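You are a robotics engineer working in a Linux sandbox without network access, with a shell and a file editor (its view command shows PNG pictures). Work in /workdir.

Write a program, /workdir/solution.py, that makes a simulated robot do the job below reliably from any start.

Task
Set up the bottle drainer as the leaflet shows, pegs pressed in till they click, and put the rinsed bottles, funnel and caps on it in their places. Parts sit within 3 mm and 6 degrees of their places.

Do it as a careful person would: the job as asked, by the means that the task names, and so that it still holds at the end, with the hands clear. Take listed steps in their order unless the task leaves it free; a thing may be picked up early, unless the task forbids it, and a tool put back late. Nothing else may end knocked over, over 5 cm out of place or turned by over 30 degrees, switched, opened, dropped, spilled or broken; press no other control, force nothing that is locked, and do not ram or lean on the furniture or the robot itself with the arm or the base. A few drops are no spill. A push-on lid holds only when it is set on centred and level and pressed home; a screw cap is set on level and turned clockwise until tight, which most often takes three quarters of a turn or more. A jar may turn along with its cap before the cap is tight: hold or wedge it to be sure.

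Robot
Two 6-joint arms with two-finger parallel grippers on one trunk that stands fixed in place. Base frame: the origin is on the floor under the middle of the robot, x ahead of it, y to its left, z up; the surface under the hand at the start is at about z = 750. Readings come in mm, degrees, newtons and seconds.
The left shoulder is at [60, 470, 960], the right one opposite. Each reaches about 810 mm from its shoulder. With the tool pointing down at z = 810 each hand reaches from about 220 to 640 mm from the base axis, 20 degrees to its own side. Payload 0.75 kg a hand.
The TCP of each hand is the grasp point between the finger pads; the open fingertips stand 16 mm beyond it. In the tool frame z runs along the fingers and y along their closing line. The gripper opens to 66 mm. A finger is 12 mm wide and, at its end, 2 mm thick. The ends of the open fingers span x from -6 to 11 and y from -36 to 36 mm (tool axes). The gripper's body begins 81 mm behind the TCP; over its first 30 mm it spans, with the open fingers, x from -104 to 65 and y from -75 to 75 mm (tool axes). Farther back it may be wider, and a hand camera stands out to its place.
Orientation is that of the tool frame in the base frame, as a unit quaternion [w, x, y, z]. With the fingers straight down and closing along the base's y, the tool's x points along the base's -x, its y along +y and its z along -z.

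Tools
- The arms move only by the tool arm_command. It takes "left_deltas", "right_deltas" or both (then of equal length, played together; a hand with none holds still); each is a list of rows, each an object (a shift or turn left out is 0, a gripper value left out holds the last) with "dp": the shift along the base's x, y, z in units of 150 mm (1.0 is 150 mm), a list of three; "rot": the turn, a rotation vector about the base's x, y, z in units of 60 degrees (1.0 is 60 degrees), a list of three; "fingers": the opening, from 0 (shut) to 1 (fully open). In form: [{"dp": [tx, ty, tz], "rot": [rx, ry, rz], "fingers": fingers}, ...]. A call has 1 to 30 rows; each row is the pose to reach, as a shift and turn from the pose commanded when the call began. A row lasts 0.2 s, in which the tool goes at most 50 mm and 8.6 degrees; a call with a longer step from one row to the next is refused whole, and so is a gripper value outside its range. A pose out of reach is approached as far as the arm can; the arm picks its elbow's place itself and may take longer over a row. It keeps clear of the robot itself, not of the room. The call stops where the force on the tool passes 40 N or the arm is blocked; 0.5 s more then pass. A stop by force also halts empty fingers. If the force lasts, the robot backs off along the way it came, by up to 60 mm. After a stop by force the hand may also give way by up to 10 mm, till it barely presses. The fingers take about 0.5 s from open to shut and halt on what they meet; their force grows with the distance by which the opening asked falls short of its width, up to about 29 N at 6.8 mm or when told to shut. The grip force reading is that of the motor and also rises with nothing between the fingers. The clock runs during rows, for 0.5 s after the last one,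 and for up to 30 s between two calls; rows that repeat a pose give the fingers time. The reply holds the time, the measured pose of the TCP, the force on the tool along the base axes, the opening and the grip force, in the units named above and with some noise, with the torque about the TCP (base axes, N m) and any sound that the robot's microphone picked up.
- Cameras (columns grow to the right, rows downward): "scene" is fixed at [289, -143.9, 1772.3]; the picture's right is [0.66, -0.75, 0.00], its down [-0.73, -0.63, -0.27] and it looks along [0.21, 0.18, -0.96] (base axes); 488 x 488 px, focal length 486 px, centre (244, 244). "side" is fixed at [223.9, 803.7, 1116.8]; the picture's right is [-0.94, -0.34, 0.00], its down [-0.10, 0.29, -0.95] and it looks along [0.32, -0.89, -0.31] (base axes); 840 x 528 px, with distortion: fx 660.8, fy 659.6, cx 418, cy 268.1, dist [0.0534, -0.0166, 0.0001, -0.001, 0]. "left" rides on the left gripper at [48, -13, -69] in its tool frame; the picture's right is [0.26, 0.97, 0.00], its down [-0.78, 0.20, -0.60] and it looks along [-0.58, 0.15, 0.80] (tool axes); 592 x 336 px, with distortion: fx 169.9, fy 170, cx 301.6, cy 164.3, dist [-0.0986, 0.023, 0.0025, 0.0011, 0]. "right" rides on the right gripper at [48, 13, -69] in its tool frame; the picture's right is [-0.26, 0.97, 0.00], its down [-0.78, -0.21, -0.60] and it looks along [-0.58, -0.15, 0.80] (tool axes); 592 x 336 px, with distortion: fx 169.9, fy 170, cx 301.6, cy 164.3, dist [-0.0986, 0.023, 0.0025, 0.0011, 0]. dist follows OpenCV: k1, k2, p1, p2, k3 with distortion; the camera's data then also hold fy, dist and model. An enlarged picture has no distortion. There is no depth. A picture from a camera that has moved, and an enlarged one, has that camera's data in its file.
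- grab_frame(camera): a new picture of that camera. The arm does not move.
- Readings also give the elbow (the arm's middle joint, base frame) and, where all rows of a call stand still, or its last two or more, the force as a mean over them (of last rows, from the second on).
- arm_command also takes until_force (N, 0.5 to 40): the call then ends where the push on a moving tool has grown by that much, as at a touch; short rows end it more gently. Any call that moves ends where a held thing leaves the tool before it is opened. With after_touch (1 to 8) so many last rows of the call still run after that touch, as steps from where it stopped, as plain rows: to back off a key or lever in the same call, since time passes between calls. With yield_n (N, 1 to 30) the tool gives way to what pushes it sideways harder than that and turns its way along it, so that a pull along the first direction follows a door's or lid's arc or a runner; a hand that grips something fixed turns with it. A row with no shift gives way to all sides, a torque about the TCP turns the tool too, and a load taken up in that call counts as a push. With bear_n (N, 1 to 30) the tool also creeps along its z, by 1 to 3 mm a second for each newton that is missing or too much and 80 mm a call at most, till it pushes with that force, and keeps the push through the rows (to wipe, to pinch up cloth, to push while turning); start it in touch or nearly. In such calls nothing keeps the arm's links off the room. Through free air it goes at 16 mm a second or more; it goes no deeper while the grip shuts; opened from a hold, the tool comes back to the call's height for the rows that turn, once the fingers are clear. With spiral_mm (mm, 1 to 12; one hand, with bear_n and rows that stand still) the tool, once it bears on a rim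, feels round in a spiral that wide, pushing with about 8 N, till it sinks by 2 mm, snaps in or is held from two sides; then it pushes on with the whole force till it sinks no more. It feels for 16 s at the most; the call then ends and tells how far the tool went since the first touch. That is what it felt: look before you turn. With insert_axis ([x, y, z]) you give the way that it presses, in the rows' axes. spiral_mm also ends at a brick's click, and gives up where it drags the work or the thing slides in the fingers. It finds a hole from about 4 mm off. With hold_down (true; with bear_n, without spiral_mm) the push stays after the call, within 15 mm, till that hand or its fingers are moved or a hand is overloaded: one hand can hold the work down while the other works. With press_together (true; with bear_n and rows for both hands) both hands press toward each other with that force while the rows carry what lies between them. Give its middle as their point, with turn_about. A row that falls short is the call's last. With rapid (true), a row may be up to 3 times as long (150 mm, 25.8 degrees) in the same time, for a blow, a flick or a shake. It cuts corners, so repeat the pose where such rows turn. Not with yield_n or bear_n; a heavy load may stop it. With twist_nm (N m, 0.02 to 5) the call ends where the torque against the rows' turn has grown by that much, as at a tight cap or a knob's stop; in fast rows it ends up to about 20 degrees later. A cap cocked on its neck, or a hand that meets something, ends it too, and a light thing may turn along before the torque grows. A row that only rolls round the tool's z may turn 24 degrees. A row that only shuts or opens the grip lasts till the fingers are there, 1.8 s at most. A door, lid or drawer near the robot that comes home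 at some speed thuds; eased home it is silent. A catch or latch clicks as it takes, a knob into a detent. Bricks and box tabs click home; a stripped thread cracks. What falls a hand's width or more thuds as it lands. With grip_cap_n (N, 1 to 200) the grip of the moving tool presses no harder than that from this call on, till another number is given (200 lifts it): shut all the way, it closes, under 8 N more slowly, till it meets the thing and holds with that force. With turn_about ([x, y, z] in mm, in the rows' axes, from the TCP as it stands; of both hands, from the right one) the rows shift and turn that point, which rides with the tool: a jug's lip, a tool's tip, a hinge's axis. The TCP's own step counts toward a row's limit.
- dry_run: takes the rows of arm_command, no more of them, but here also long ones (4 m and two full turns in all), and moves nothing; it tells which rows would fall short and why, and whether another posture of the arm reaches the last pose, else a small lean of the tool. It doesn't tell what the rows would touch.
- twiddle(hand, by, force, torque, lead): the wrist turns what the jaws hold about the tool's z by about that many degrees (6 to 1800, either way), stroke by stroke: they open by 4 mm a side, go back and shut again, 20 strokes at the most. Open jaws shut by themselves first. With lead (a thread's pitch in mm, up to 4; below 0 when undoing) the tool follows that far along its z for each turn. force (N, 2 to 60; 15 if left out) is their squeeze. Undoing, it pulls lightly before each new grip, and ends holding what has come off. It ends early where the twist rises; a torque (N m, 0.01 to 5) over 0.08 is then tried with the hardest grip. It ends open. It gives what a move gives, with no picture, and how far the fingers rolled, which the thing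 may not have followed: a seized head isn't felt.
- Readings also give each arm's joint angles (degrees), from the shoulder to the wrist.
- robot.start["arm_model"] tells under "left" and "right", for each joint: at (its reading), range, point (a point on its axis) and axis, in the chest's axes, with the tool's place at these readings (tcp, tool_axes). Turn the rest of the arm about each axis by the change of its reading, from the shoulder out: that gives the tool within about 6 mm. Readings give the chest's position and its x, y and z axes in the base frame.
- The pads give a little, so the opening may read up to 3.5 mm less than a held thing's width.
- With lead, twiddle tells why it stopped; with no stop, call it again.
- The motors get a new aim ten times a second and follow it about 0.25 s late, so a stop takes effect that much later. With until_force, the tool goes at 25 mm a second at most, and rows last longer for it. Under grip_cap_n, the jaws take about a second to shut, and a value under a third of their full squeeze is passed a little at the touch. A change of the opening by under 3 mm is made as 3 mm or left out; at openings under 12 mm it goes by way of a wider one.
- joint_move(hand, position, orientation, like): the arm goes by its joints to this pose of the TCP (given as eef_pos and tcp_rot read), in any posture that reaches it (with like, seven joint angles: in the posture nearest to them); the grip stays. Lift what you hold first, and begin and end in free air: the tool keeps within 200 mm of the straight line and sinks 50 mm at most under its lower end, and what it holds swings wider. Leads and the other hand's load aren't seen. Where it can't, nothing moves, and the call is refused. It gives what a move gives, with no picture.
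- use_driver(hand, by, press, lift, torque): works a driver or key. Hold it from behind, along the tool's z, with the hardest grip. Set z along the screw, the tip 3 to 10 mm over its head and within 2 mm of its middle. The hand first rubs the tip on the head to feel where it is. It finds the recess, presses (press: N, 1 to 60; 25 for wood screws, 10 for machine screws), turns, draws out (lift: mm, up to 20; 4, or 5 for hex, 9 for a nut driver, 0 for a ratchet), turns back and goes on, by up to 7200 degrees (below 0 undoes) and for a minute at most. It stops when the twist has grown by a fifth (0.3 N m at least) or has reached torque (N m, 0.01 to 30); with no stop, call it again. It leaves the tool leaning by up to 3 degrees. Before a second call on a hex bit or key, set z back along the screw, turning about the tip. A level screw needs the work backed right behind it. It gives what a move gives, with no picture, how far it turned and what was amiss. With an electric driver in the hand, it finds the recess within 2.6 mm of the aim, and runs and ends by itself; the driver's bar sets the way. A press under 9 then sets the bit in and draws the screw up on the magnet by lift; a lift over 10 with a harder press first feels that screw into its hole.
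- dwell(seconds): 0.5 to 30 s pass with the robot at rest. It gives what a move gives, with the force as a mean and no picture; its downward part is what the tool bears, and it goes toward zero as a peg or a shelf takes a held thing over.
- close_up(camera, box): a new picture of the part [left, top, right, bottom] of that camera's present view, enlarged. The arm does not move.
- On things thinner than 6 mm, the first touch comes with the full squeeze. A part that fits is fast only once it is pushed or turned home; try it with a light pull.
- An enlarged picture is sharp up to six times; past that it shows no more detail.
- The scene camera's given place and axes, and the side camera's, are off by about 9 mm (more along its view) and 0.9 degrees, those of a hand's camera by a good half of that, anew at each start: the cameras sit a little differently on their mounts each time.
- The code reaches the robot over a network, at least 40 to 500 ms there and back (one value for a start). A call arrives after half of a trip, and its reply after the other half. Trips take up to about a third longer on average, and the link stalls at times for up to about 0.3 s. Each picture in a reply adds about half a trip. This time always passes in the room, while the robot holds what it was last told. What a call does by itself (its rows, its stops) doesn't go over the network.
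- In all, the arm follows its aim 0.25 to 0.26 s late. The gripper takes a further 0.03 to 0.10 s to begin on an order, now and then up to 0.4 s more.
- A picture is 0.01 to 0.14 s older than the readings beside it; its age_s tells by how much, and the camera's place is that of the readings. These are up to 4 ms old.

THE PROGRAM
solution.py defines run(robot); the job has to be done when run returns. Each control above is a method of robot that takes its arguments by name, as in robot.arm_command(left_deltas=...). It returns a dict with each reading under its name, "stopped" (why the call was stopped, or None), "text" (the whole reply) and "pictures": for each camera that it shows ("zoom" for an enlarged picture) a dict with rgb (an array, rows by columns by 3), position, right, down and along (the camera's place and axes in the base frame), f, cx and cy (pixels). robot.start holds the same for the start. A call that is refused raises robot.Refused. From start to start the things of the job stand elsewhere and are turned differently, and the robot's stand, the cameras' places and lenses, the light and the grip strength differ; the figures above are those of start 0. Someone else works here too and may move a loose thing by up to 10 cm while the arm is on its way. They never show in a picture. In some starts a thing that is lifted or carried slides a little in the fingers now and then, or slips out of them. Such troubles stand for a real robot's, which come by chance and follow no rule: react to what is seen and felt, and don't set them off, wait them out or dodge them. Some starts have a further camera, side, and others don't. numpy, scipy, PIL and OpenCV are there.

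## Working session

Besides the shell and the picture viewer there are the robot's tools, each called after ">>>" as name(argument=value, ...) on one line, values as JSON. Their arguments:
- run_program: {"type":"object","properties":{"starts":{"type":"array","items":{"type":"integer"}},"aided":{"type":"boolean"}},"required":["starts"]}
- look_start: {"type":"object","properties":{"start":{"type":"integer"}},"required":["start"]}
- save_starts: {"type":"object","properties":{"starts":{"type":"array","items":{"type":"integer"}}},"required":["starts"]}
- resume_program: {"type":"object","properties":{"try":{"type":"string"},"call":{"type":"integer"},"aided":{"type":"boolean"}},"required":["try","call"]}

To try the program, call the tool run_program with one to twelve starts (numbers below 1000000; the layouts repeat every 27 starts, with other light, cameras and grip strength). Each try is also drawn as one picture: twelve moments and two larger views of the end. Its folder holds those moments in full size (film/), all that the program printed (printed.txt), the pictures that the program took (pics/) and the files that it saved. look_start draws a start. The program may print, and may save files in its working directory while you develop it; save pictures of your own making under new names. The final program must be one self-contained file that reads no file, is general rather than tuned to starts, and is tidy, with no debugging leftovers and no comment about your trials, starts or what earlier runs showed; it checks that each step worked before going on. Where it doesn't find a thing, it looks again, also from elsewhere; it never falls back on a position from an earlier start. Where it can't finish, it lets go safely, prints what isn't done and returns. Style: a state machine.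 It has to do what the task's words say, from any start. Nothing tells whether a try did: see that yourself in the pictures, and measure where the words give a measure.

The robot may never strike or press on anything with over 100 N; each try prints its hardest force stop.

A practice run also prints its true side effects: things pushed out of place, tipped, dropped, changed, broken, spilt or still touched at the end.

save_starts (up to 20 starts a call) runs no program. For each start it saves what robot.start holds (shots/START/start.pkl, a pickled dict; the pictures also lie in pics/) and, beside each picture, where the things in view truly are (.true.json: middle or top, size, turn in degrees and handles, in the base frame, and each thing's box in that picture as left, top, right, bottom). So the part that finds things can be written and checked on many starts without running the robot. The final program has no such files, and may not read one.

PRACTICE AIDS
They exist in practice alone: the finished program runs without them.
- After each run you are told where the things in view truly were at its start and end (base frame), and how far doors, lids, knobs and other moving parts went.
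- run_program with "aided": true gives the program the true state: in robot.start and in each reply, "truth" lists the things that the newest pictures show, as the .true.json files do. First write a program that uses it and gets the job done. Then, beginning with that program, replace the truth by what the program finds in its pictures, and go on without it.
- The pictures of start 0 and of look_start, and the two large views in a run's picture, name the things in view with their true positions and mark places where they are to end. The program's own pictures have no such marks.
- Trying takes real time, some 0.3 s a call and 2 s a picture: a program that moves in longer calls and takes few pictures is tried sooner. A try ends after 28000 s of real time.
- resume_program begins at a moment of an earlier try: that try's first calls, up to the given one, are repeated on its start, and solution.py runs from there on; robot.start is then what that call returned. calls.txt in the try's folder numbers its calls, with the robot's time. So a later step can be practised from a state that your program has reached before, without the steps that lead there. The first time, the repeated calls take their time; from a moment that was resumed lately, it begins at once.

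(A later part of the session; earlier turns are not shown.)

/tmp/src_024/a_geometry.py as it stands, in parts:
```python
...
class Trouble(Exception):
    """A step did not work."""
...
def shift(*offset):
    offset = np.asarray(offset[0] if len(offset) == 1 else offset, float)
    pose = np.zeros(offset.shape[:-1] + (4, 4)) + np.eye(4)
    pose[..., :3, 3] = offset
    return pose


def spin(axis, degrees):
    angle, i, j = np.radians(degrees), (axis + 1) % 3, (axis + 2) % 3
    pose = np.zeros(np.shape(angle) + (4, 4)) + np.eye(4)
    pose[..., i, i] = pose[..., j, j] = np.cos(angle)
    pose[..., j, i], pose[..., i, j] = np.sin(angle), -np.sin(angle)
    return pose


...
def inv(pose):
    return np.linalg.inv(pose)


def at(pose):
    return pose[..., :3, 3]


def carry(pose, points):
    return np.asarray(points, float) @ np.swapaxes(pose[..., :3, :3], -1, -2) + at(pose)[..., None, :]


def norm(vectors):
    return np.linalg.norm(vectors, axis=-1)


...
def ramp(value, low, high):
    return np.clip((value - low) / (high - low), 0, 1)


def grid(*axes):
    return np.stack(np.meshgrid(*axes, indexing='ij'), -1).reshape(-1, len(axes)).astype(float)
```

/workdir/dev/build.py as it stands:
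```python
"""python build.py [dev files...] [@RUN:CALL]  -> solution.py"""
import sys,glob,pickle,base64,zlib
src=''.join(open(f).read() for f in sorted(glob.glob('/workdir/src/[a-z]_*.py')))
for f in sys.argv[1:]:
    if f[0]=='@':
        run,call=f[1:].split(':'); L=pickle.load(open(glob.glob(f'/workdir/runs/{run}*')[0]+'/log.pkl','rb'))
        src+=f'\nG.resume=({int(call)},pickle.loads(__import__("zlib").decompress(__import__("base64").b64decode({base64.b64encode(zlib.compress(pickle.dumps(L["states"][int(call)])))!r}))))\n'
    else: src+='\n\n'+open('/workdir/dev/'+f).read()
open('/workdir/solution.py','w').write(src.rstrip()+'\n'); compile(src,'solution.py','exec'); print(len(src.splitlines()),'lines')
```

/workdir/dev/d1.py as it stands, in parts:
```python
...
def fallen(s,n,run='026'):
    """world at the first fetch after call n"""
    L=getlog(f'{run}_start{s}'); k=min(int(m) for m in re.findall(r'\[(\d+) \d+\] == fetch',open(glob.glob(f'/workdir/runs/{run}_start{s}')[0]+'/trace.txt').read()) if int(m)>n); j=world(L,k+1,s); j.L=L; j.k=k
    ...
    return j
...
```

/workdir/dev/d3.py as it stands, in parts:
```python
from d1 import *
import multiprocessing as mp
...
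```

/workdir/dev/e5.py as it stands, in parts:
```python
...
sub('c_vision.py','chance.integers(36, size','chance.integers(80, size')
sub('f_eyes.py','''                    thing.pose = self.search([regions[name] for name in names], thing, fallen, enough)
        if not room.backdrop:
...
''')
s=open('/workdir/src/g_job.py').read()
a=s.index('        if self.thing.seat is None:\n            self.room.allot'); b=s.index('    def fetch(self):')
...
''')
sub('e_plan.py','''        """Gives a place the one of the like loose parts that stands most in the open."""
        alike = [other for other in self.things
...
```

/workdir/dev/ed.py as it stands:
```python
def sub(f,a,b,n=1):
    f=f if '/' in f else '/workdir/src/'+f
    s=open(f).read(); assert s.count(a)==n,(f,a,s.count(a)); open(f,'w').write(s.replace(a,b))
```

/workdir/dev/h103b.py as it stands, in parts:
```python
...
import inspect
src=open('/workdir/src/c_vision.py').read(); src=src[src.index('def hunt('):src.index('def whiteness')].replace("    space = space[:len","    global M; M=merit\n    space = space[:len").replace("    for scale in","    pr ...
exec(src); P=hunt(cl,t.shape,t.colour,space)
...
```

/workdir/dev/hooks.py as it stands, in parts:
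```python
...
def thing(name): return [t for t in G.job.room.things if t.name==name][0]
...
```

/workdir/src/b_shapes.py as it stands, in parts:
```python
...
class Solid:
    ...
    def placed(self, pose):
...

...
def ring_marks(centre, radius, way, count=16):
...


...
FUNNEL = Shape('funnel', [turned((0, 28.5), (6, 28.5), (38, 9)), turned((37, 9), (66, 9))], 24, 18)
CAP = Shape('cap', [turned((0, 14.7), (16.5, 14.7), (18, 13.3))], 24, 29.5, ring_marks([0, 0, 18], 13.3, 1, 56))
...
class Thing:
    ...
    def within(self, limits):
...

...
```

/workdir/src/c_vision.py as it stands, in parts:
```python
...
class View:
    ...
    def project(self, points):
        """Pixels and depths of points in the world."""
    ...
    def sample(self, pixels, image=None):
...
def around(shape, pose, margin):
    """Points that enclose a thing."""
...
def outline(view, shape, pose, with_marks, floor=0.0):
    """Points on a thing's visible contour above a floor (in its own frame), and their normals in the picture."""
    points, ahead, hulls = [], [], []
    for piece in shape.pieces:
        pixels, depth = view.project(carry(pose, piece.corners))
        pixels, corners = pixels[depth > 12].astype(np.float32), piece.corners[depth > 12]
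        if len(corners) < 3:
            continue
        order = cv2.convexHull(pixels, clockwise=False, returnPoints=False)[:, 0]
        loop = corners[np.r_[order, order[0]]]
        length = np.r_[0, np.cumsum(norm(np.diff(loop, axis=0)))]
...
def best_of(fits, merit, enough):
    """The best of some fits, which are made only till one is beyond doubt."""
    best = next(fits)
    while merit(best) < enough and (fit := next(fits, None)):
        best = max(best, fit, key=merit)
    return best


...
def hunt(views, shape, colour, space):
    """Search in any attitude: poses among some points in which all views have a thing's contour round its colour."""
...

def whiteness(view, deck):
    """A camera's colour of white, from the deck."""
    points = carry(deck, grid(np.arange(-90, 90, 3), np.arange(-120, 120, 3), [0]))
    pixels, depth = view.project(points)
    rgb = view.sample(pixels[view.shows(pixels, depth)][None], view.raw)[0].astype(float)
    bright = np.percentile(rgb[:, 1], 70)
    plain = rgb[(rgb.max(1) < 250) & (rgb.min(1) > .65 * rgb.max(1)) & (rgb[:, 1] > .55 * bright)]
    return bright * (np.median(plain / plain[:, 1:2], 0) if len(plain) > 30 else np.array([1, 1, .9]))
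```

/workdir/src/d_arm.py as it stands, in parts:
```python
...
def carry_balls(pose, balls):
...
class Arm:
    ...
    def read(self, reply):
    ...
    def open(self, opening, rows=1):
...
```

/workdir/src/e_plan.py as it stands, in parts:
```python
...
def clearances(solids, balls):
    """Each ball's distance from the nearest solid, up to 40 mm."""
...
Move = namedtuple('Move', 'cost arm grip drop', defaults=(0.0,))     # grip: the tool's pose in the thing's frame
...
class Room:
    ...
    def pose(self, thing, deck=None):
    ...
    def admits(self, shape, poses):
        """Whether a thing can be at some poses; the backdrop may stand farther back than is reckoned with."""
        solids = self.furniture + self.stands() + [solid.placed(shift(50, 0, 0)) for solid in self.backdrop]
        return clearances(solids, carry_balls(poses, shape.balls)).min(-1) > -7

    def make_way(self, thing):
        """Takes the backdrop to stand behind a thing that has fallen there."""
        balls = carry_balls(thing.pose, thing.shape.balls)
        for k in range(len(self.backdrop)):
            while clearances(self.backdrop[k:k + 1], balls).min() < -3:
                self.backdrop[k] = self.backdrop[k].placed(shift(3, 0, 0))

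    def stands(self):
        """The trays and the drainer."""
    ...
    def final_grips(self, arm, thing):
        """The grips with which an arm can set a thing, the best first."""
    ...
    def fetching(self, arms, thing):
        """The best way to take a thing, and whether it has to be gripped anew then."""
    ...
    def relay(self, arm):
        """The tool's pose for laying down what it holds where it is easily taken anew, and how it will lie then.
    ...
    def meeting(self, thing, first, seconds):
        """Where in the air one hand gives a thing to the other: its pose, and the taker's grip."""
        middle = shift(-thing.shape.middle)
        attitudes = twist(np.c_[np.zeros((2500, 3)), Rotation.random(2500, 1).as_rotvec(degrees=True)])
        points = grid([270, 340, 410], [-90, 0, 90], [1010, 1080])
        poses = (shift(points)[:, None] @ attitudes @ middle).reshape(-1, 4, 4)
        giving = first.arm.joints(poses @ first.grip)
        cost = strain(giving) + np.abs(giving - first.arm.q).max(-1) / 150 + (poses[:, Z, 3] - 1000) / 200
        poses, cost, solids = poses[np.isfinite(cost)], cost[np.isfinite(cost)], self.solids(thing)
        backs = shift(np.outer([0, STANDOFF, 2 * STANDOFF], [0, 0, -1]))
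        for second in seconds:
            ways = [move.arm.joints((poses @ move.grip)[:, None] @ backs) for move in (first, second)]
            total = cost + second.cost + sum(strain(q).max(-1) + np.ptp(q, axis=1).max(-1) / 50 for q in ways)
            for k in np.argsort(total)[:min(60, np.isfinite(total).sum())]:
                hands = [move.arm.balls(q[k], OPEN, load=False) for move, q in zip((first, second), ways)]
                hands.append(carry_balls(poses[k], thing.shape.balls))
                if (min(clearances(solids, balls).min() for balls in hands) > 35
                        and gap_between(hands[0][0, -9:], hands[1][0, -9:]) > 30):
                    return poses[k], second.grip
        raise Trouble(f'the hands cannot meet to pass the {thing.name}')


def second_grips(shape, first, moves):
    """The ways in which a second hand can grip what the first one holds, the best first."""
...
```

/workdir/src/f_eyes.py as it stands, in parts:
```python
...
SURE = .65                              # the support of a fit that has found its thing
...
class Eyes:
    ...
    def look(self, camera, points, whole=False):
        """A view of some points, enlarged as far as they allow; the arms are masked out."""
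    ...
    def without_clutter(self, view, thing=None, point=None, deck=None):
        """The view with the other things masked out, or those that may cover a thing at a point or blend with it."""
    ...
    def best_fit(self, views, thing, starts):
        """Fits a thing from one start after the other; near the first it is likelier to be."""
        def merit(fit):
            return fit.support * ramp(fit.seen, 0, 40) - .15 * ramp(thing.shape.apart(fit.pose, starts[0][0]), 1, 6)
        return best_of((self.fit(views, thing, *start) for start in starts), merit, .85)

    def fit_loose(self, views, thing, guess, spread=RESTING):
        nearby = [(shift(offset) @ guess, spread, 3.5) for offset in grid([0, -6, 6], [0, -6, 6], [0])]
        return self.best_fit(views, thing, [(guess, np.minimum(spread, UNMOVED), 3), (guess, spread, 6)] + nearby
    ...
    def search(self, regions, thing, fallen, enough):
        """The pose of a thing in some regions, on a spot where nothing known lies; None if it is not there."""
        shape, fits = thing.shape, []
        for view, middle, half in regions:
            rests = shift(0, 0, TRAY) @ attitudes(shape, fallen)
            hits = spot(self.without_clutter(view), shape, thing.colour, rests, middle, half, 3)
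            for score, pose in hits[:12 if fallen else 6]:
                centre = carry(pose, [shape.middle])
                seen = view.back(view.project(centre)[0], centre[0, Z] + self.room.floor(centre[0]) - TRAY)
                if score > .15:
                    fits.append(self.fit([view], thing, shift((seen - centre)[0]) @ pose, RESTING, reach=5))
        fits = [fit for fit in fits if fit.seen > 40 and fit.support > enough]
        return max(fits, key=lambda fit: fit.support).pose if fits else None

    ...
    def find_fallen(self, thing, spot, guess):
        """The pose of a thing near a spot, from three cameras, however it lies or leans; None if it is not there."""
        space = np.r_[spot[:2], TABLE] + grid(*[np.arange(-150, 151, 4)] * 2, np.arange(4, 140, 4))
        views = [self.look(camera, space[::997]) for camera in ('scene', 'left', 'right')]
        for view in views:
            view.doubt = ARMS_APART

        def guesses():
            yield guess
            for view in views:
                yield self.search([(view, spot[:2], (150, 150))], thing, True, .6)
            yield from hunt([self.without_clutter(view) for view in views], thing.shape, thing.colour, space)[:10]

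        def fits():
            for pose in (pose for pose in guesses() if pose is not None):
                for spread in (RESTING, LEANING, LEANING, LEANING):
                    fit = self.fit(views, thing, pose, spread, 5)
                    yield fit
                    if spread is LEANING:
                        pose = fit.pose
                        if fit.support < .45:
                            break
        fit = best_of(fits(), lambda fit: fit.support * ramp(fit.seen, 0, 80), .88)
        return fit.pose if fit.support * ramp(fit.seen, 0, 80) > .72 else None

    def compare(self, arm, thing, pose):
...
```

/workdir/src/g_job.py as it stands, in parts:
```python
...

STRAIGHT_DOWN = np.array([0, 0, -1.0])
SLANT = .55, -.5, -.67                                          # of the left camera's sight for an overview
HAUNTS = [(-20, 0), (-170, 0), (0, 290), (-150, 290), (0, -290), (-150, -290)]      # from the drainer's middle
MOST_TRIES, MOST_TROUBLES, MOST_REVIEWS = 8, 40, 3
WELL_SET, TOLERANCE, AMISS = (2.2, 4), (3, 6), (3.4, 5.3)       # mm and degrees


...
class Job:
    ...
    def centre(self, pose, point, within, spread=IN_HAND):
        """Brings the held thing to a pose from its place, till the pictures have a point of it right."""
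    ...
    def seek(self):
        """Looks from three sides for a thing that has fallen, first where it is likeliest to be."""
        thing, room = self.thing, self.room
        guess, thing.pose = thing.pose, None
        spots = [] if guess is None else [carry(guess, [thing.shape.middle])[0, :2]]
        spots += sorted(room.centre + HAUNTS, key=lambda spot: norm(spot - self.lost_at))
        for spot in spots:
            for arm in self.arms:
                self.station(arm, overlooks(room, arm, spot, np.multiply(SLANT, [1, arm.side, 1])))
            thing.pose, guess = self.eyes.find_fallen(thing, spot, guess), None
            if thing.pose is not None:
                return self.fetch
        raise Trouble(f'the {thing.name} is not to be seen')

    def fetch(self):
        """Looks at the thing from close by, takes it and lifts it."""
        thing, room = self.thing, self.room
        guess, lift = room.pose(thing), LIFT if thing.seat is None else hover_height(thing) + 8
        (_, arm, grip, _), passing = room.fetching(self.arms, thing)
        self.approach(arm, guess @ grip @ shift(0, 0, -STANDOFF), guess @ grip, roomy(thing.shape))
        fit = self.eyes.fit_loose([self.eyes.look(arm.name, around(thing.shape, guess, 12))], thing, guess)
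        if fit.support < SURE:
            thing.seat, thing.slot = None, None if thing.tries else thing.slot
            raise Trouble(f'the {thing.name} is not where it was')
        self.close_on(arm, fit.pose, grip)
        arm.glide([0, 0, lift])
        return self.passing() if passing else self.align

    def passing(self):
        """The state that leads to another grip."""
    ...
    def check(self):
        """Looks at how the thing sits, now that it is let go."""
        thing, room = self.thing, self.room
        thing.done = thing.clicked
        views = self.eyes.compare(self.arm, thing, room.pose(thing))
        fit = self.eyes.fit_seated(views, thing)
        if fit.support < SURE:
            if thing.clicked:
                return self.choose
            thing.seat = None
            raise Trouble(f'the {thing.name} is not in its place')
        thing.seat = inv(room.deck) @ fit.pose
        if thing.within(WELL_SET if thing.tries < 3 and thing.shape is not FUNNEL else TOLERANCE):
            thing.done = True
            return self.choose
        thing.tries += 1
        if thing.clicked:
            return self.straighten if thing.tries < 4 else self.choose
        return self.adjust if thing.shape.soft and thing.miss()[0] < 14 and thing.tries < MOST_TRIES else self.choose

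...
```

```bash
cd /workdir/dev; export OMP_NUM_THREADS=1 OPENBLAS_NUM_THREADS=1
cat > edit1.py <<'E'
from ed import sub
sub('c_vision.py','''def whiteness(view, deck):''','''def upturned(view, pose):
    """Whether a cap shows its hollow where a pose has its top, or the other way round."""
    sight = at(inv(pose) @ view.pose) - CAP.middle
    rings = np.array([ring_marks([0, 0, CAP.top * (sight[Z] > 0)], radius, 1, 40)[:, :3] for radius in (13, 9)])
    rim, inside = view.sample(view.project(carry(pose, rings))[0]).sum(-1)
    return abs(sight[Z]) > .4 * norm(sight) and (np.median(inside / (rim + .01)) < .72) == (sight[Z] > 0)


def whiteness(view, deck):''')
sub('g_job.py','''        fit = self.eyes.fit_loose([self.eyes.look(arm.name, around(thing.shape, guess, 12))], thing, guess)
        if fit.support < SURE:
            thing.seat, thing.slot = None, None if thing.tries else thing.slot
            raise Trouble(f'the {thing.name} is not where it was')
''','''        view = self.eyes.look(arm.name, around(thing.shape, guess, 12))
        fit = self.eyes.fit_loose([view], thing, guess)
        if fit.support < SURE:
            thing.seat, thing.slot = None, None if thing.tries else thing.slot
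            raise Trouble(f'the {thing.name} is not where it was')
        if thing.shape is CAP and upturned(view, fit.pose):
            thing.pose, thing.seat, thing.tries = fit.pose @ END_FOR_END, None, thing.tries + 1
            return self.fetch if thing.tries < MOST_TRIES else self.choose
''')
sub('g_job.py','''STRAIGHT_DOWN = np.array([0, 0, -1.0])
''','''STRAIGHT_DOWN = np.array([0, 0, -1.0])
END_FOR_END = shift(0, 0, CAP.top) @ spin(X, 180)
''')
sub('e_plan.py','''        solids = self.furniture + self.stands() + [solid.placed(shift(50, 0, 0)) for solid in self.backdrop]
        return clearances(solids, carry_balls(poses, shape.balls)).min(-1) > -7

    def make_way(self, thing):
        """Takes the backdrop to stand behind a thing that has fallen there."""
        balls = carry_balls(thing.pose, thing.shape.balls)
        for k in range(len(self.backdrop)):
            while clearances(self.backdrop[k:k + 1], balls).min() < -3:
                self.backdrop[k] = self.backdrop[k].placed(shift(3, 0, 0))
''','''        balls = carry_balls(poses, shape.balls)
        return ((clearances(self.furniture + self.stands(), balls).min(-1) > -7)
                & (np.median(clearances(self.backdrop, balls - [50, 0, 0, 0]), -1) > -7))

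    def make_way(self, thing):
        """Takes the backdrop to stand behind a thing that has fallen just within it."""
        balls = carry_balls(thing.pose, thing.shape.balls)
        for k, solid in enumerate(self.backdrop):
            farther = [solid.placed(shift(back, 0, 0)) for back in range(0, 46, 3)]
            self.backdrop[k] = next((each for each in farther if clearances([each], balls).min() > -3), solid)
''')
sub('f_eyes.py','''        fits = [fit for fit in fits if fit.seen > 40 and fit.support > enough]
''','''        fits = [fit for fit in fits if fit.seen > 40 and fit.support > enough and self.room.admits(shape, fit.pose)]
''')
sub('f_eyes.py','''            yield from hunt([self.without_clutter(view) for view in views], thing.shape, thing.colour, space)[:10]
''','''            poses = hunt([self.without_clutter(view) for view in views], thing.shape, thing.colour, space)
            yield from poses[self.room.admits(thing.shape, poses)][:10]
''')
sub('f_eyes.py','''        fit = best_of(fits(), lambda fit: fit.support * ramp(fit.seen, 0, 80), .88)
        return fit.pose if fit.support * ramp(fit.seen, 0, 80) > .72 else None
''','''
        def merit(fit):
            return fit.support * ramp(fit.seen, 0, 80) * self.room.admits(thing.shape, fit.pose)
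        best = best_of(fits(), merit, .88)
        return best.pose if best and merit(best) > .72 else None
''')
sub('c_vision.py','''    best = next(fits)
    while merit(best) < enough and''','''    best = next(fits, None)
    while best and merit(best) < enough and''')
sub('g_job.py','''            if thing.pose is not None:
                return self.fetch
        raise''','''            if thing.pose is not None:
                room.make_way(thing)
                return self.fetch
        raise''')
sub('e_plan.py','''        points = grid([270, 340, 410], [-90, 0, 90], [1010, 1080])
''','''        points = grid(self.centre[X] - [160, 100, 40], [-90, 0, 90], [1010, 1080])
''')
sub('g_job.py','''WELL_SET, TOLERANCE, AMISS = (2.2, 4), (3, 6), (3.4, 5.3)       # mm and degrees
''','''WELL_SET, TOLERANCE, AMISS = np.array([(1.9, 3.6), (3, 6), (3.4, 5.3)])     # mm and degrees
''')
sub('g_job.py','''        if thing.within(WELL_SET if thing.tries < 3 and thing.shape is not FUNNEL else TOLERANCE):
''','''        leeway = max(ramp(thing.tries, 2, 6), {'funnel': 1, 'peg': .3, 'rail': .3}.get(thing.shape.kind, 0))
        if thing.within(WELL_SET + leeway * (TOLERANCE - WELL_SET)):
''')
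E
python edit1.py; python build.py hooks.py all.py; cat plan4.py; cat all.py; python d3.py
```

```text
2201 lines
from plan3 import *
def one(s):
    j=setup(s); R=j.room; out=[]; t0=time.time(); notes=''
    for t in R.things:
        R.allot(t)
        try:
            m,p=R.fetching(j.arms,t); o='%.0f%s'%(m.cost,m.arm.name[0])
            if p:
                j.arm,j.thing=m.arm,t; m.arm.held,m.arm.grip=t,inv(m.grip); t.pose=None
                if j.passing()==j.relay:
                    t1=time.time(); tool,t.pose=R.relay(m.arm); t1=time.time()-t1; m.arm.held=None; t.relayed=True
                    m2,p2=R.fetching(j.arms,t); o+='T'
                    notes+=' | %s %s up%.2f %.1f%s%s %.0fs'%(t.name[:6],(carry(t.pose,[t.shape.middle])[0]-at(R.deck)).round(),t.pose[Z,Z],m2.cost,m2.arm.name[0],'+'*int(p2),t1)
                else: o+='+'
                m.arm.held=None
            out.append(o)
        except Trouble as e: out.append('XX'); notes+=str(e)
        t.seat,t.pose,t.slot=t.place,None,None
    return '%2d (%3.0f,%4.0f) '%(s,*at(R.deck)[:2])+' '.join('%-3s'%o for o in out)+notes
if __name__=='__main__':
    with mp.Pool(2) as p: print('\n'.join(p.map(one,[int(a) for a in sys.argv[1:]] or range(27),1)))
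run=dev(machine)
101 middle long peg admits True [np.float64(0.0), np.float64(0.0)] | 7.2 right h20 tilt90 relay | 2.3 right h44 tilt68 5s
63 middle long peg admits True [np.float64(0.0), np.float64(0.0)] | 4.3 right h20 tilt110 meet [-140.   22.  185.] 3s
83 middle long peg admits True [np.float64(0.0), np.float64(0.0)] | 54.3 right h20 tilt90 meet [-119. -117.  204.] 2s
86 middle long peg admits True [np.float64(0.0), np.float64(0.0)] | 48.0 left h20 tilt110 meet [-148.  -98.  229.] 2s
92 right long peg admits True [np.float64(0.0), np.float64(0.0)] | 58.0 right h20 tilt125 relay | 2.3 right h44 tilt68 4s
81 left short peg admits True [np.float64(0.0), np.float64(0.0)] no hand can bring the left short peg to its place 1s
100 left short peg admits False 
103 funnel admits True [np.float64(0.0), np.float64(0.0)] | 8.5 left h48 tilt110 relay | 6.5 left h56 tilt60 18s
71 funnel admits True [np.float64(0.0), np.float64(0.0)] | 6.6 left h48 tilt110 relay | 2.3 right h56 tilt50 22s
101 cap 2 admits False 
96 cap 3 admits False 
83 cap 4 admits False 
```

```bash
cd /workdir/dev; export OMP_NUM_THREADS=1 OPENBLAS_NUM_THREADS=1
cat > d4.py <<'E'
from d1 import *
import multiprocessing as mp
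def chain(j,t):
    R=j.room; out=''; t0=time.time()
    try:
        for _ in range(3):
            m,p=R.fetching(j.arms,t); g=m.grip; out+=' | %.1f %s h%.0f tilt%.0f'%(m.cost,m.arm.name,at(g@shift(1.5,0,12))[Z],np.degrees(np.arccos(-g[Z,Z])))
            if not p: break
            j.arm=m.arm; m.arm.held,m.arm.grip=t,inv(g); t.pose=None
            if j.passing()==j.relay:
                tool,t.pose=R.relay(m.arm); m.arm.held=None; t.relayed=True; out+=' relay up%.1f'%t.pose[Z,Z]
            else:
                first=Move(0,m.arm,g); sec=second_grips(t.shape,first,R.final_grips(m.arm.partner,t)); pose,grip=R.meeting(t,first,sec[:8]); out+=' meet %s %.1f tilt%.0f'%((at(pose)-at(R.deck)).round(),sec[0].cost,np.degrees(np.arccos(-grip[Z,Z]))); break
    except Trouble as e: out+=' '+str(e)
    for a in j.arms: a.held=None
    return out+' %.0fs'%(time.time()-t0)
def one(c):
    s,n=c; j=fallen(s,n); t=j.thing; R=j.room; out=f'{s} {t.name}'
    if 'cap' in t.name:
        for p in ((-129,-132,-20.5),(-150,0,-20.5),(-40,-150,-20.5),(-40,-40,0),(-30,-280,-16.5)):
            t.pose=R.deck@shift(p)@END_FOR_END; t.relayed=False; out+='\n   '+str(p)+chain(j,t)
        return out
    R.make_way(t); return out+chain(j,t)
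if __name__=='__main__':
    with mp.Pool(2) as p: print('\n'.join(p.map(one,[(83,88),(86,88),(92,135),(81,227),(101,747),(83,939)],1)))
E
python d4.py
python - <<'E'
s=open('plan4.py').read()
s=s.replace("else: o+='+'","else:\n                    o+='+'; first=Move(0,m.arm,m.grip); pose,grip=R.meeting(t,first,second_grips(t.shape,first,R.final_grips(m.arm.partner,t))[:8]); notes+=' '+str(carry(pose,[t.shape.middle])[0].round().astype(int))")
open('plan4.py','w').write(s)
E
time python plan4.py
```

```text
83 middle long peg | 6.6 right h108 tilt110 meet [-186. -187.  209.] 0.0 tilt45 3s
86 middle long peg | 21.3 left h76 tilt90 meet [-79.  67. 198.] 0.3 tilt60 2s
92 right long peg | 58.0 right h20 tilt125 relay up-0.0 | 2.3 right h44 tilt68 4s
81 left short peg | 14.3 right h20 tilt125 meet [-125.  -43.  237.] 0.0 tilt45 1s
101 cap 2
   (-129, -132, -20.5) | 8.7 right h5 tilt160 meet [-154.  100.  242.] 4.5 tilt25 3s
   (-150, 0, -20.5) | 4.5 left h5 tilt140 meet [-165.  113.  241.] 0.4 tilt25 3s
   (-40, -150, -20.5) | 23.9 right h5 tilt180 meet [-40.  97. 240.] 4.5 tilt25 2s
   (-40, -40, 0) | 9.8 right h5 tilt160 meet [-154.   99.  240.] 4.5 tilt25 3s
   (-30, -280, -16.5) | 44.0 right h5 tilt140 meet [-100.   99.  234.] 4.5 tilt25 2s
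83 cap 4
   (-129, -132, -20.5) | 4.3 right h5 tilt180 meet [-40. -63. 239.] 0.1 tilt15 4s
   (-150, 0, -20.5) | 4.2 left h5 tilt180 meet [-101.  -47.  244.] 0.1 tilt15 4s
   (-40, -150, -20.5) | 5.5 right h5 tilt160 meet [-154. -148.  241.] 0.1 tilt15 4s
   (-40, -40, 0) | 5.4 right h5 tilt160 meet [ -96. -150.  242.] 0.1 tilt15 3s
   (-30, -280, -16.5) | 4.2 right h5 tilt140 meet [ -33. -146.  242.] 0.1 tilt15 3s
 0 (521,   7) 3r+ 1r  0r  1r  1r  0r  0r  4l  5l+ 2l  3l  3l  4l+ 3r  2r  1r  1r  0r  [ 421    0 1010] [ 481    0 1010] [ 421    0 1010]
 1 (413,   5) 0r  0r  0r  1r  0r  0r  0r  1l  4l+ 2l  4l  5l  4l+ 1r  1r  1r  1r  0r  [ 253    0 1010] [ 253   90 1010]
 2 (395,  50) 1l  0r  0r  0r  0r  0r  0r  1l  4l  5l  4l+ 7lT 4l+ 1l  1r  1r  1r  0r  [ 295   90 1010] | orange [ 60. 316.  -1.] up0.00 1.5l 4s [ 235   90 1010]
 3 (447, -89) 0r  0r  0r  1r  0r  0r  0r  3lT 4l+ 2l  4l+ 3l  4l+ 0r  1r  1r  1r  0r  | funnel [-150.  100.   12.] up1.00 0.7r 4s [ 407    0 1010] [ 287   90 1010] [ 287   90 1010]
 4 (470, -36) 0r  0r  0r  1r  0r  0r  0r  4l  4l+ 2l  4l  3l  4l+ 1r  1r  1r  1r  0r  [ 310    0 1010] [ 310   90 1010]
 5 (399,  46) 1l  0r  0r  0r  0r  0r  0r  1l  4l  3l  4l+ 6l  4l+ 3r  1r  1r  1r  0r  [ 239   90 1010] [ 239   90 1010]
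 6 (508,-140) 0r  0r  0r  1r  0r  0r  0r  3lT 6l+ 3l+ 4l+ 4l+ 4l+ 1r  1r  1r  1r  0r  | funnel [-150.  100.   12.] up1.00 0.7r 2s [ 348   90 1010] [ 468    0 1010] [ 468    0 1010] [ 468    0 1010] [ 468    0 1010]
 7 (417,  41) 1l  0r  0r  0r  0r  0r  0r  1l  4l+ 3l  4l+ 7l  4l+ 1l  1r  1r  1r  0r  [ 257   90 1010] [ 257   90 1010] [ 257   90 1010]
 8 (398,   7) 0r  0r  0r  1r  0r  0r  0r  1l  5l+ 3l  4l  5l+ 4l+ 1r  1r  1r  1r  0r  [ 358    0 1010] [ 238   90 1010] [ 238   90 1010]
 9 (424, -36) 0r  0r  0r  1r  0r  0r  0r  3l  4l+ 2l  4l  4l+ 4l+ 4r  1r  1r  1r  1r  [ 264    0 1010] [ 264   90 1010] [ 264   90 1010]
10 (457,-155) 0r  0r  0r  1r  0r  0r  0r  1r  4l+ 3l+ 4l+ 4l+ 4l+ 2r  1r  1r  1r  1r  [ 297    0 1010] [ 297    0 1010] [ 297   90 1010] [ 297   90 1010] [ 297   90 1010]
11 (497, -40) 1r  0r  0r  1r  0r  0r  0r  4lT 5l+ 2l  4l+ 3l  4l+ 1r  1r  1r  1r  0r  | funnel [-150.    4.   12.] up1.00 1.9r 3s [ 457    0 1010] [ 457    0 1010] [ 457    0 1010]
12 (425, -47) 0r  0r  0r  1r  0r  0r  0r  3lT 4l+ 2l  3l  4l  4l+ 1r  1r  1r  1r  1r  | funnel [-150.  100.   12.] up1.00 0.7r 4s [ 265    0 1010] [ 265   90 1010]
13 (427,  -9) 0r  0r  0r  1r  0r  0r  0r  2l  4l+ 3l  4l  5l+ 4l+ 1r  1r  1r  1r  0r  [ 267    0 1010] [ 267   90 1010] [ 267   90 1010]
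14 (461, -96) 0r  0r  0r  1r  0r  0r  0r  3lT 4l+ 3l+ 4l+ 4l+ 4l+ 0r  1r  1r  1r  0r  | funnel [-150.   76.   12.] up1.00 0.7r 4s [ 301    0 1010] [ 301    0 1010] [ 301   90 1010] [ 301   90 1010] [ 301   90 1010]
15 (555,-104) 1r  0r  0r  0r  0r  0r  0r  4lT 6l+ 5l+ 4l+ 4l+ 4l+ 1r  1r  1r  1r  0r  | funnel [-150.   76.   12.] up1.00 1.9r 2s [ 395    0 1010] [ 395    0 1010] [ 455    0 1010] [ 455    0 1010] [ 455    0 1010]
16 (477,  53) 3r+ 1r  0r  2r  2r  0r  0r  1l  4l+ 2l  2l  4l  4l+ 4r  2r  1r  1r  0r  [ 317    0 1010] [ 437    0 1010] [ 317   90 1010]
17 (501, -48) 1r  0r  0r  1r  0r  0r  0r  4lT 4l+ 2l  4l+ 3l  4l+ 1r  1r  1r  1r  0r  | funnel [-150.   28.   12.] up1.00 2.0r 3s [ 341    0 1010] [ 461    0 1010] [ 461    0 1010]
18 (395,-150) 0r  0r  0r  1r  0r  0r  0r  1r  4l+ 3l+ 4l+ 4l+ 4l+ 0r  1r  1r  1r  1r  [ 235    0 1010] [ 355    0 1010] [ 235   90 1010] [ 235   90 1010] [ 295   90 1010]
19 (563, -37) 3r+ 1r  0r  1r  1r  0r  0r  7lT 5l+ 3l  4l+ 3l  4l+ 2r  1r  1r  1r  0r  [ 403    0 1010] | funnel [-150.    4.   12.] up1.00 4.3r 2s [ 403    0 1010] [ 463    0 1010] [ 463    0 1010]
20 (519,-100) 0r  0r  0r  1r  0r  0r  0r  3lT 4l+ 3l+ 4l+ 4l+ 4l+ 0r  1r  1r  1r  0r  | funnel [-150.  100.   12.] up1.00 0.9r 2s [ 359    0 1010] [ 479    0 1010] [ 419    0 1010] [ 479    0 1010] [ 419    0 1010]
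21 (468,   5) 1r  0r  0r  1r  0r  0r  0r  3l  4l+ 3l  3l  3l  4l+ 1l  1r  1r  1r  0r  [ 308    0 1010] [ 308   90 1010]
22 (521, -49) 1r  0r  0r  1r  0r  0r  0r  5lT 5l+ 3l  4l+ 3l  4l+ 1r  1r  1r  1r  0r  | funnel [-150.   52.   12.] up1.00 2.3r 3s [ 361    0 1010] [ 421    0 1010] [ 421    0 1010]
23 (401,-101) 0r  0r  0r  1r  0r  0r  0r  2r  4l+ 2l  4l+ 4l  4l+ 0r  1r  1r  1r  1r  [ 361    0 1010] [ 241   90 1010] [ 241   90 1010]
24 (439,-110) 0r  0r  0r  1r  0r  0r  0r  3lT 4l+ 3l  4l+ 3l  4l+ 0r  2r  1r  1r  1r  | funnel [-150.  124.   12.] up1.00 0.7r 4s [ 399    0 1010] [ 279   90 1010] [ 279   90 1010]
25 (454, -85) 0r  0r  0r  1r  0r  0r  0r  3lT 4l+ 2l  4l+ 3l  4l+ 0r  1r  1r  1r  0r  | funnel [-150.   76.   12.] up1.00 0.7r 4s [ 414    0 1010] [ 294   90 1010] [ 294   90 1010]
26 (486,-107) 0r  0r  0r  1r  0r  0r  0r  3lT 4l+ 4l+ 4l+ 4l+ 4l+ 3r  1r  1r  1r  0r  | funnel [-150.   76.   12.] up1.00 0.7r 3s [ 446    0 1010] [ 446    0 1010] [ 446    0 1010] [ 446    0 1010] [ 446    0 1010]
real	3m20.538s
user	6m16.590s
sys	0m2.804s
```

```bash
cd /workdir/dev; export OMP_NUM_THREADS=1 OPENBLAS_NUM_THREADS=1
python build.py; awk 'length>120{print FILENAME": "FNR": "length}' ../solution.py
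cat > unused.py <<'E'
import ast,re,collections
s=open('/workdir/solution.py').read(); t=ast.parse(s)
words=collections.Counter(re.findall(r'[A-Za-z_]\w*',s))
names=set()
for n in ast.walk(t):
    if isinstance(n,(ast.FunctionDef,ast.ClassDef)): names.add(n.name)
    if isinstance(n,ast.Name) and isinstance(n.ctx,ast.Store): names.add(n.id)
    if isinstance(n,ast.Attribute) and isinstance(n.ctx,ast.Store): names.add(n.attr)
print('once:',[n for n in names if words[n]<2])
for f in ast.walk(t):
    if isinstance(f,ast.FunctionDef):
        st={n.id for n in ast.walk(f) if isinstance(n,ast.Name) and isinstance(n.ctx,ast.Store)}|{a.arg for a in f.args.args}
        ld={n.id for n in ast.walk(f) if isinstance(n,ast.Name) and isinstance(n.ctx,ast.Load)}
        u=st-ld-{'_','self'}
        if u: print(f.name,u)
E
python unused.py; cat sim.py | head -60
```

```text
2067 lines
once: ['hulls', 'run']
outline {'hulls'}
"""Kinematic stand-in for the simulator, for logic tests: python sim.py START (runs ../solution.py)"""
import sys,os,pickle,numpy as np,cv2,time
sys.path.insert(0,'/workdir/dev')
from fake import *
COL=dict(teal=(.25,.6,.61),green=(.33,.56,.29),orange=(.9,.5,.25),pink=(.85,.53,.62),purple=(.51,.37,.65),yellow=(.9,.75,.25),red=(.5,.17,.15),white=(1,1,1),pale=(1,1,1),grey=(.5,.5,.52))
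class Refused(Exception): pass
class Sim:
    Refused=Refused
    def __init__(s,start,events=()):
        st=load(start); s.start=st; s.rng=np.random.default_rng(start); s.room=Room(leaflet()); tr=truth(start)
        for k in range(27,2000000,27):
            if len(tr)>=16: break
        fill(s.room,tr); s.t=0; s.n=0; s.events=dict(events)
        f=[t for t in s.room.things if t.name=='funnel'][0].pose
        for t in s.room.things:
            if t.pose is None:
                off={'pink':(-8,149,17),'green':(-8,74,17),'yellow':(-163,149,15.5),'orange':(-163,74,15.5),'purple':(-163,-1,15.5)}.get(t.colour)
                rail=s.room.things[3].pose
                t.pose=f@shift(*off)@spin(Y,-90)@shift(0,0,-t.shape.top/2) if off else max([rail@shift(-66,y,0) for y in(96,48,0,-48,-96)],key=lambda p:min([norm(at(p)-at(o.pose)) for o in s.room.things if o.shape is CAP and o.pose is not None]+[99]))
        s.tray=level(s.room.things[3].pose,TRAY_RIM)@shift(-7,0,0); s.dark=level(f,TRAY_RIM)@shift(-78,75,0); s.holder=level(s.room.things[3].pose,770)@shift(62,0,0)
        s.arms={h:Arm(s,h) for h in('left','right')}
        for a in s.arms.values(): a.errors=s.rng.normal(size=17)*ARM_FREEDOM*.6; a.cmd=a.shoulder@links(a.q)[-1]
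        s.scene=camera_pose(st['pictures']['scene'])@twist(s.rng.normal(size=6)*[4,4,7,.5,.5,.5]); s.clicked=set(); s.deckgrip=None
    def reply(s,stopped=None,text=''):
        r=dict(stopped=stopped,time=s.t,text=text)
        for h,a in s.arms.items():
            T=a.shoulder@links(a.q)[-1]
            r.update({h+'_eef_pos':list(at(T)+s.rng.normal(size=3)*.1),h+'_tcp_rot':list(np.roll(Rotation.from_matrix(T[:3,:3]).as_quat(),1).round(3)),h+'_opening':a.opening,h+'_joint angles':list(np.insert(a.q*[-a.side,1,1,-a.side,1,-a.side],2,0).round(1)),h+'_ft_force':[0,0,0],h+'_wrist_torque':[0,0,0],h+'_finger_force':0})
        return r
    def step(s,a,T,fingers):
        qc=angles(inv(a.shoulder)@T); text=''
        if not np.isfinite(qc).all(): print('SIM out of reach',a.name); return ''
        sg,bd=give(a.q); mid=qc+sg; q=np.clip(a.q,mid-bd*.9,mid+bd*.9); t=a.held
        if t and t.shape.kind in('peg','rail'):
            rel=lambda q: at(inv(s.room.deck@t.place)@a.tool(q)@a.grip)
            if norm(rel(a.q)[:2])<6 and rel(q)[Z]<0:
                deep=-rel(q)[Z]; q=a.q+(q-a.q)*0; q=a.joints(shift(0,0,-rel(a.q)[Z]+.01)@a.tool())
                if deep>14 and t.shape.kind=='peg' and t.name not in s.clicked: s.clicked.add(t.name); text='heard: snap'; print('SIM click',t.name,rel(q))
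        a.q=q
        if s.deckgrip and s.deckgrip[0] is a: s.room.deck=level(a.tool()@s.deckgrip[1],DECK)
        if t: t.pose=a.tool()@a.grip
        if fingers is not None:
            want=fingers*OPEN
            if (t and want>t.shape.width):
                a.held=None
                if not any(b.held is t for b in s.arms.values()): s.land(t)
            if s.deckgrip and s.deckgrip[0] is a and want>10: s.deckgrip=None
            if not a.held and want<a.opening:
                for o in s.room.things:
                    p=at(inv(s.room.pose(o))@a.tool()@shift(1.5,0,6))
                    if norm(p[:2])<7 and 0<p[Z]<o.shape.top+2 and want<o.shape.width<a.opening+1:
                        o.pose,o.seat=s.room.pose(o),None; a.held,a.grip=o,inv(a.tool())@o.pose; print('SIM grasp',o.name,p)
                p=at(inv(s.room.deck)@a.tool()@shift(1.5,0,12))
                if abs(p[X]+93)<6 and abs(p[Y])<100 and p[Z]<5 and want<10: s.deckgrip=(a,inv(a.tool())@s.room.deck)
            a.opening=a.held.shape.width-1.5 if a.held else 9 if s.deckgrip and s.deckgrip[0] is a else want
        g=clearances(s.room.solids(*[b.held for b in s.arms.values()]),a.balls(load=False,opening=a.opening+3)).min()
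        o=gap_between(s.arms['left'].balls(load=False),s.arms['right'].balls(load=False))
        if (g<-1 and not s.deckgrip) or o<2: print('SIM COLLISION',a.name,s.n,round(g,1),round(o,1),at(a.tool()))
        return text
    def land(s,t):
```

```bash
cd /workdir/dev; export OMP_NUM_THREADS=1 OPENBLAS_NUM_THREADS=1
python - <<'E'
from ed import sub
sub('c_vision.py','points, ahead, hulls = [], [], []','points, ahead = [], []')
E
python build.py; (timeout 400 python sim.py 3 2>&1 | grep -v 'SIM grasp\|SIM click' | tail -8) & (timeout 400 python sim.py 16 2>&1 | grep -v 'SIM grasp\|SIM click'| tail -8); wait; rm -rf /tmp/src_027; cp -r ../src /tmp/src_027
```

```text
2067 lines
SIM set yellow bottle [-0.86  0.48  4.35] yaw -0.5 tilt 0.2
SIM set cap 1 [-0.31 -0.19  2.35] yaw 88.3 tilt 0.2
SIM set cap 2 [-0.   -0.19  2.89] yaw -109.6 tilt 0.3
SIM set cap 3 [-0.09  0.24  3.08] yaw -135.8 tilt 1.2
SIM set cap 4 [0.26 0.05 1.77] yaw 55.3 tilt 3.3
SIM set cap 5 [-0.1  -0.77  2.88] yaw -64.4 tilt 1.4
The drainer is set up and loaded.
SIM end: time 928 calls 569 cpu 81; unplaced []
SIM set yellow bottle [-0.56 -0.53  3.63] yaw -0.4 tilt 0.2
SIM set cap 1 [0.22 0.15 2.89] yaw 164.0 tilt 2.1
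SIM set cap 2 [0.31 0.32 3.32] yaw 118.9 tilt 0.7
SIM set cap 3 [0.01 0.16 3.23] yaw -180.0 tilt 1.1
SIM set cap 4 [-0.43 -0.03  2.75] yaw -136.8 tilt 0.6
SIM set cap 5 [-0.33 -0.52  2.8 ] yaw 162.4 tilt 0.7
The drainer is set up and loaded.
SIM end: time 911 calls 570 cpu 93; unplaced []
```

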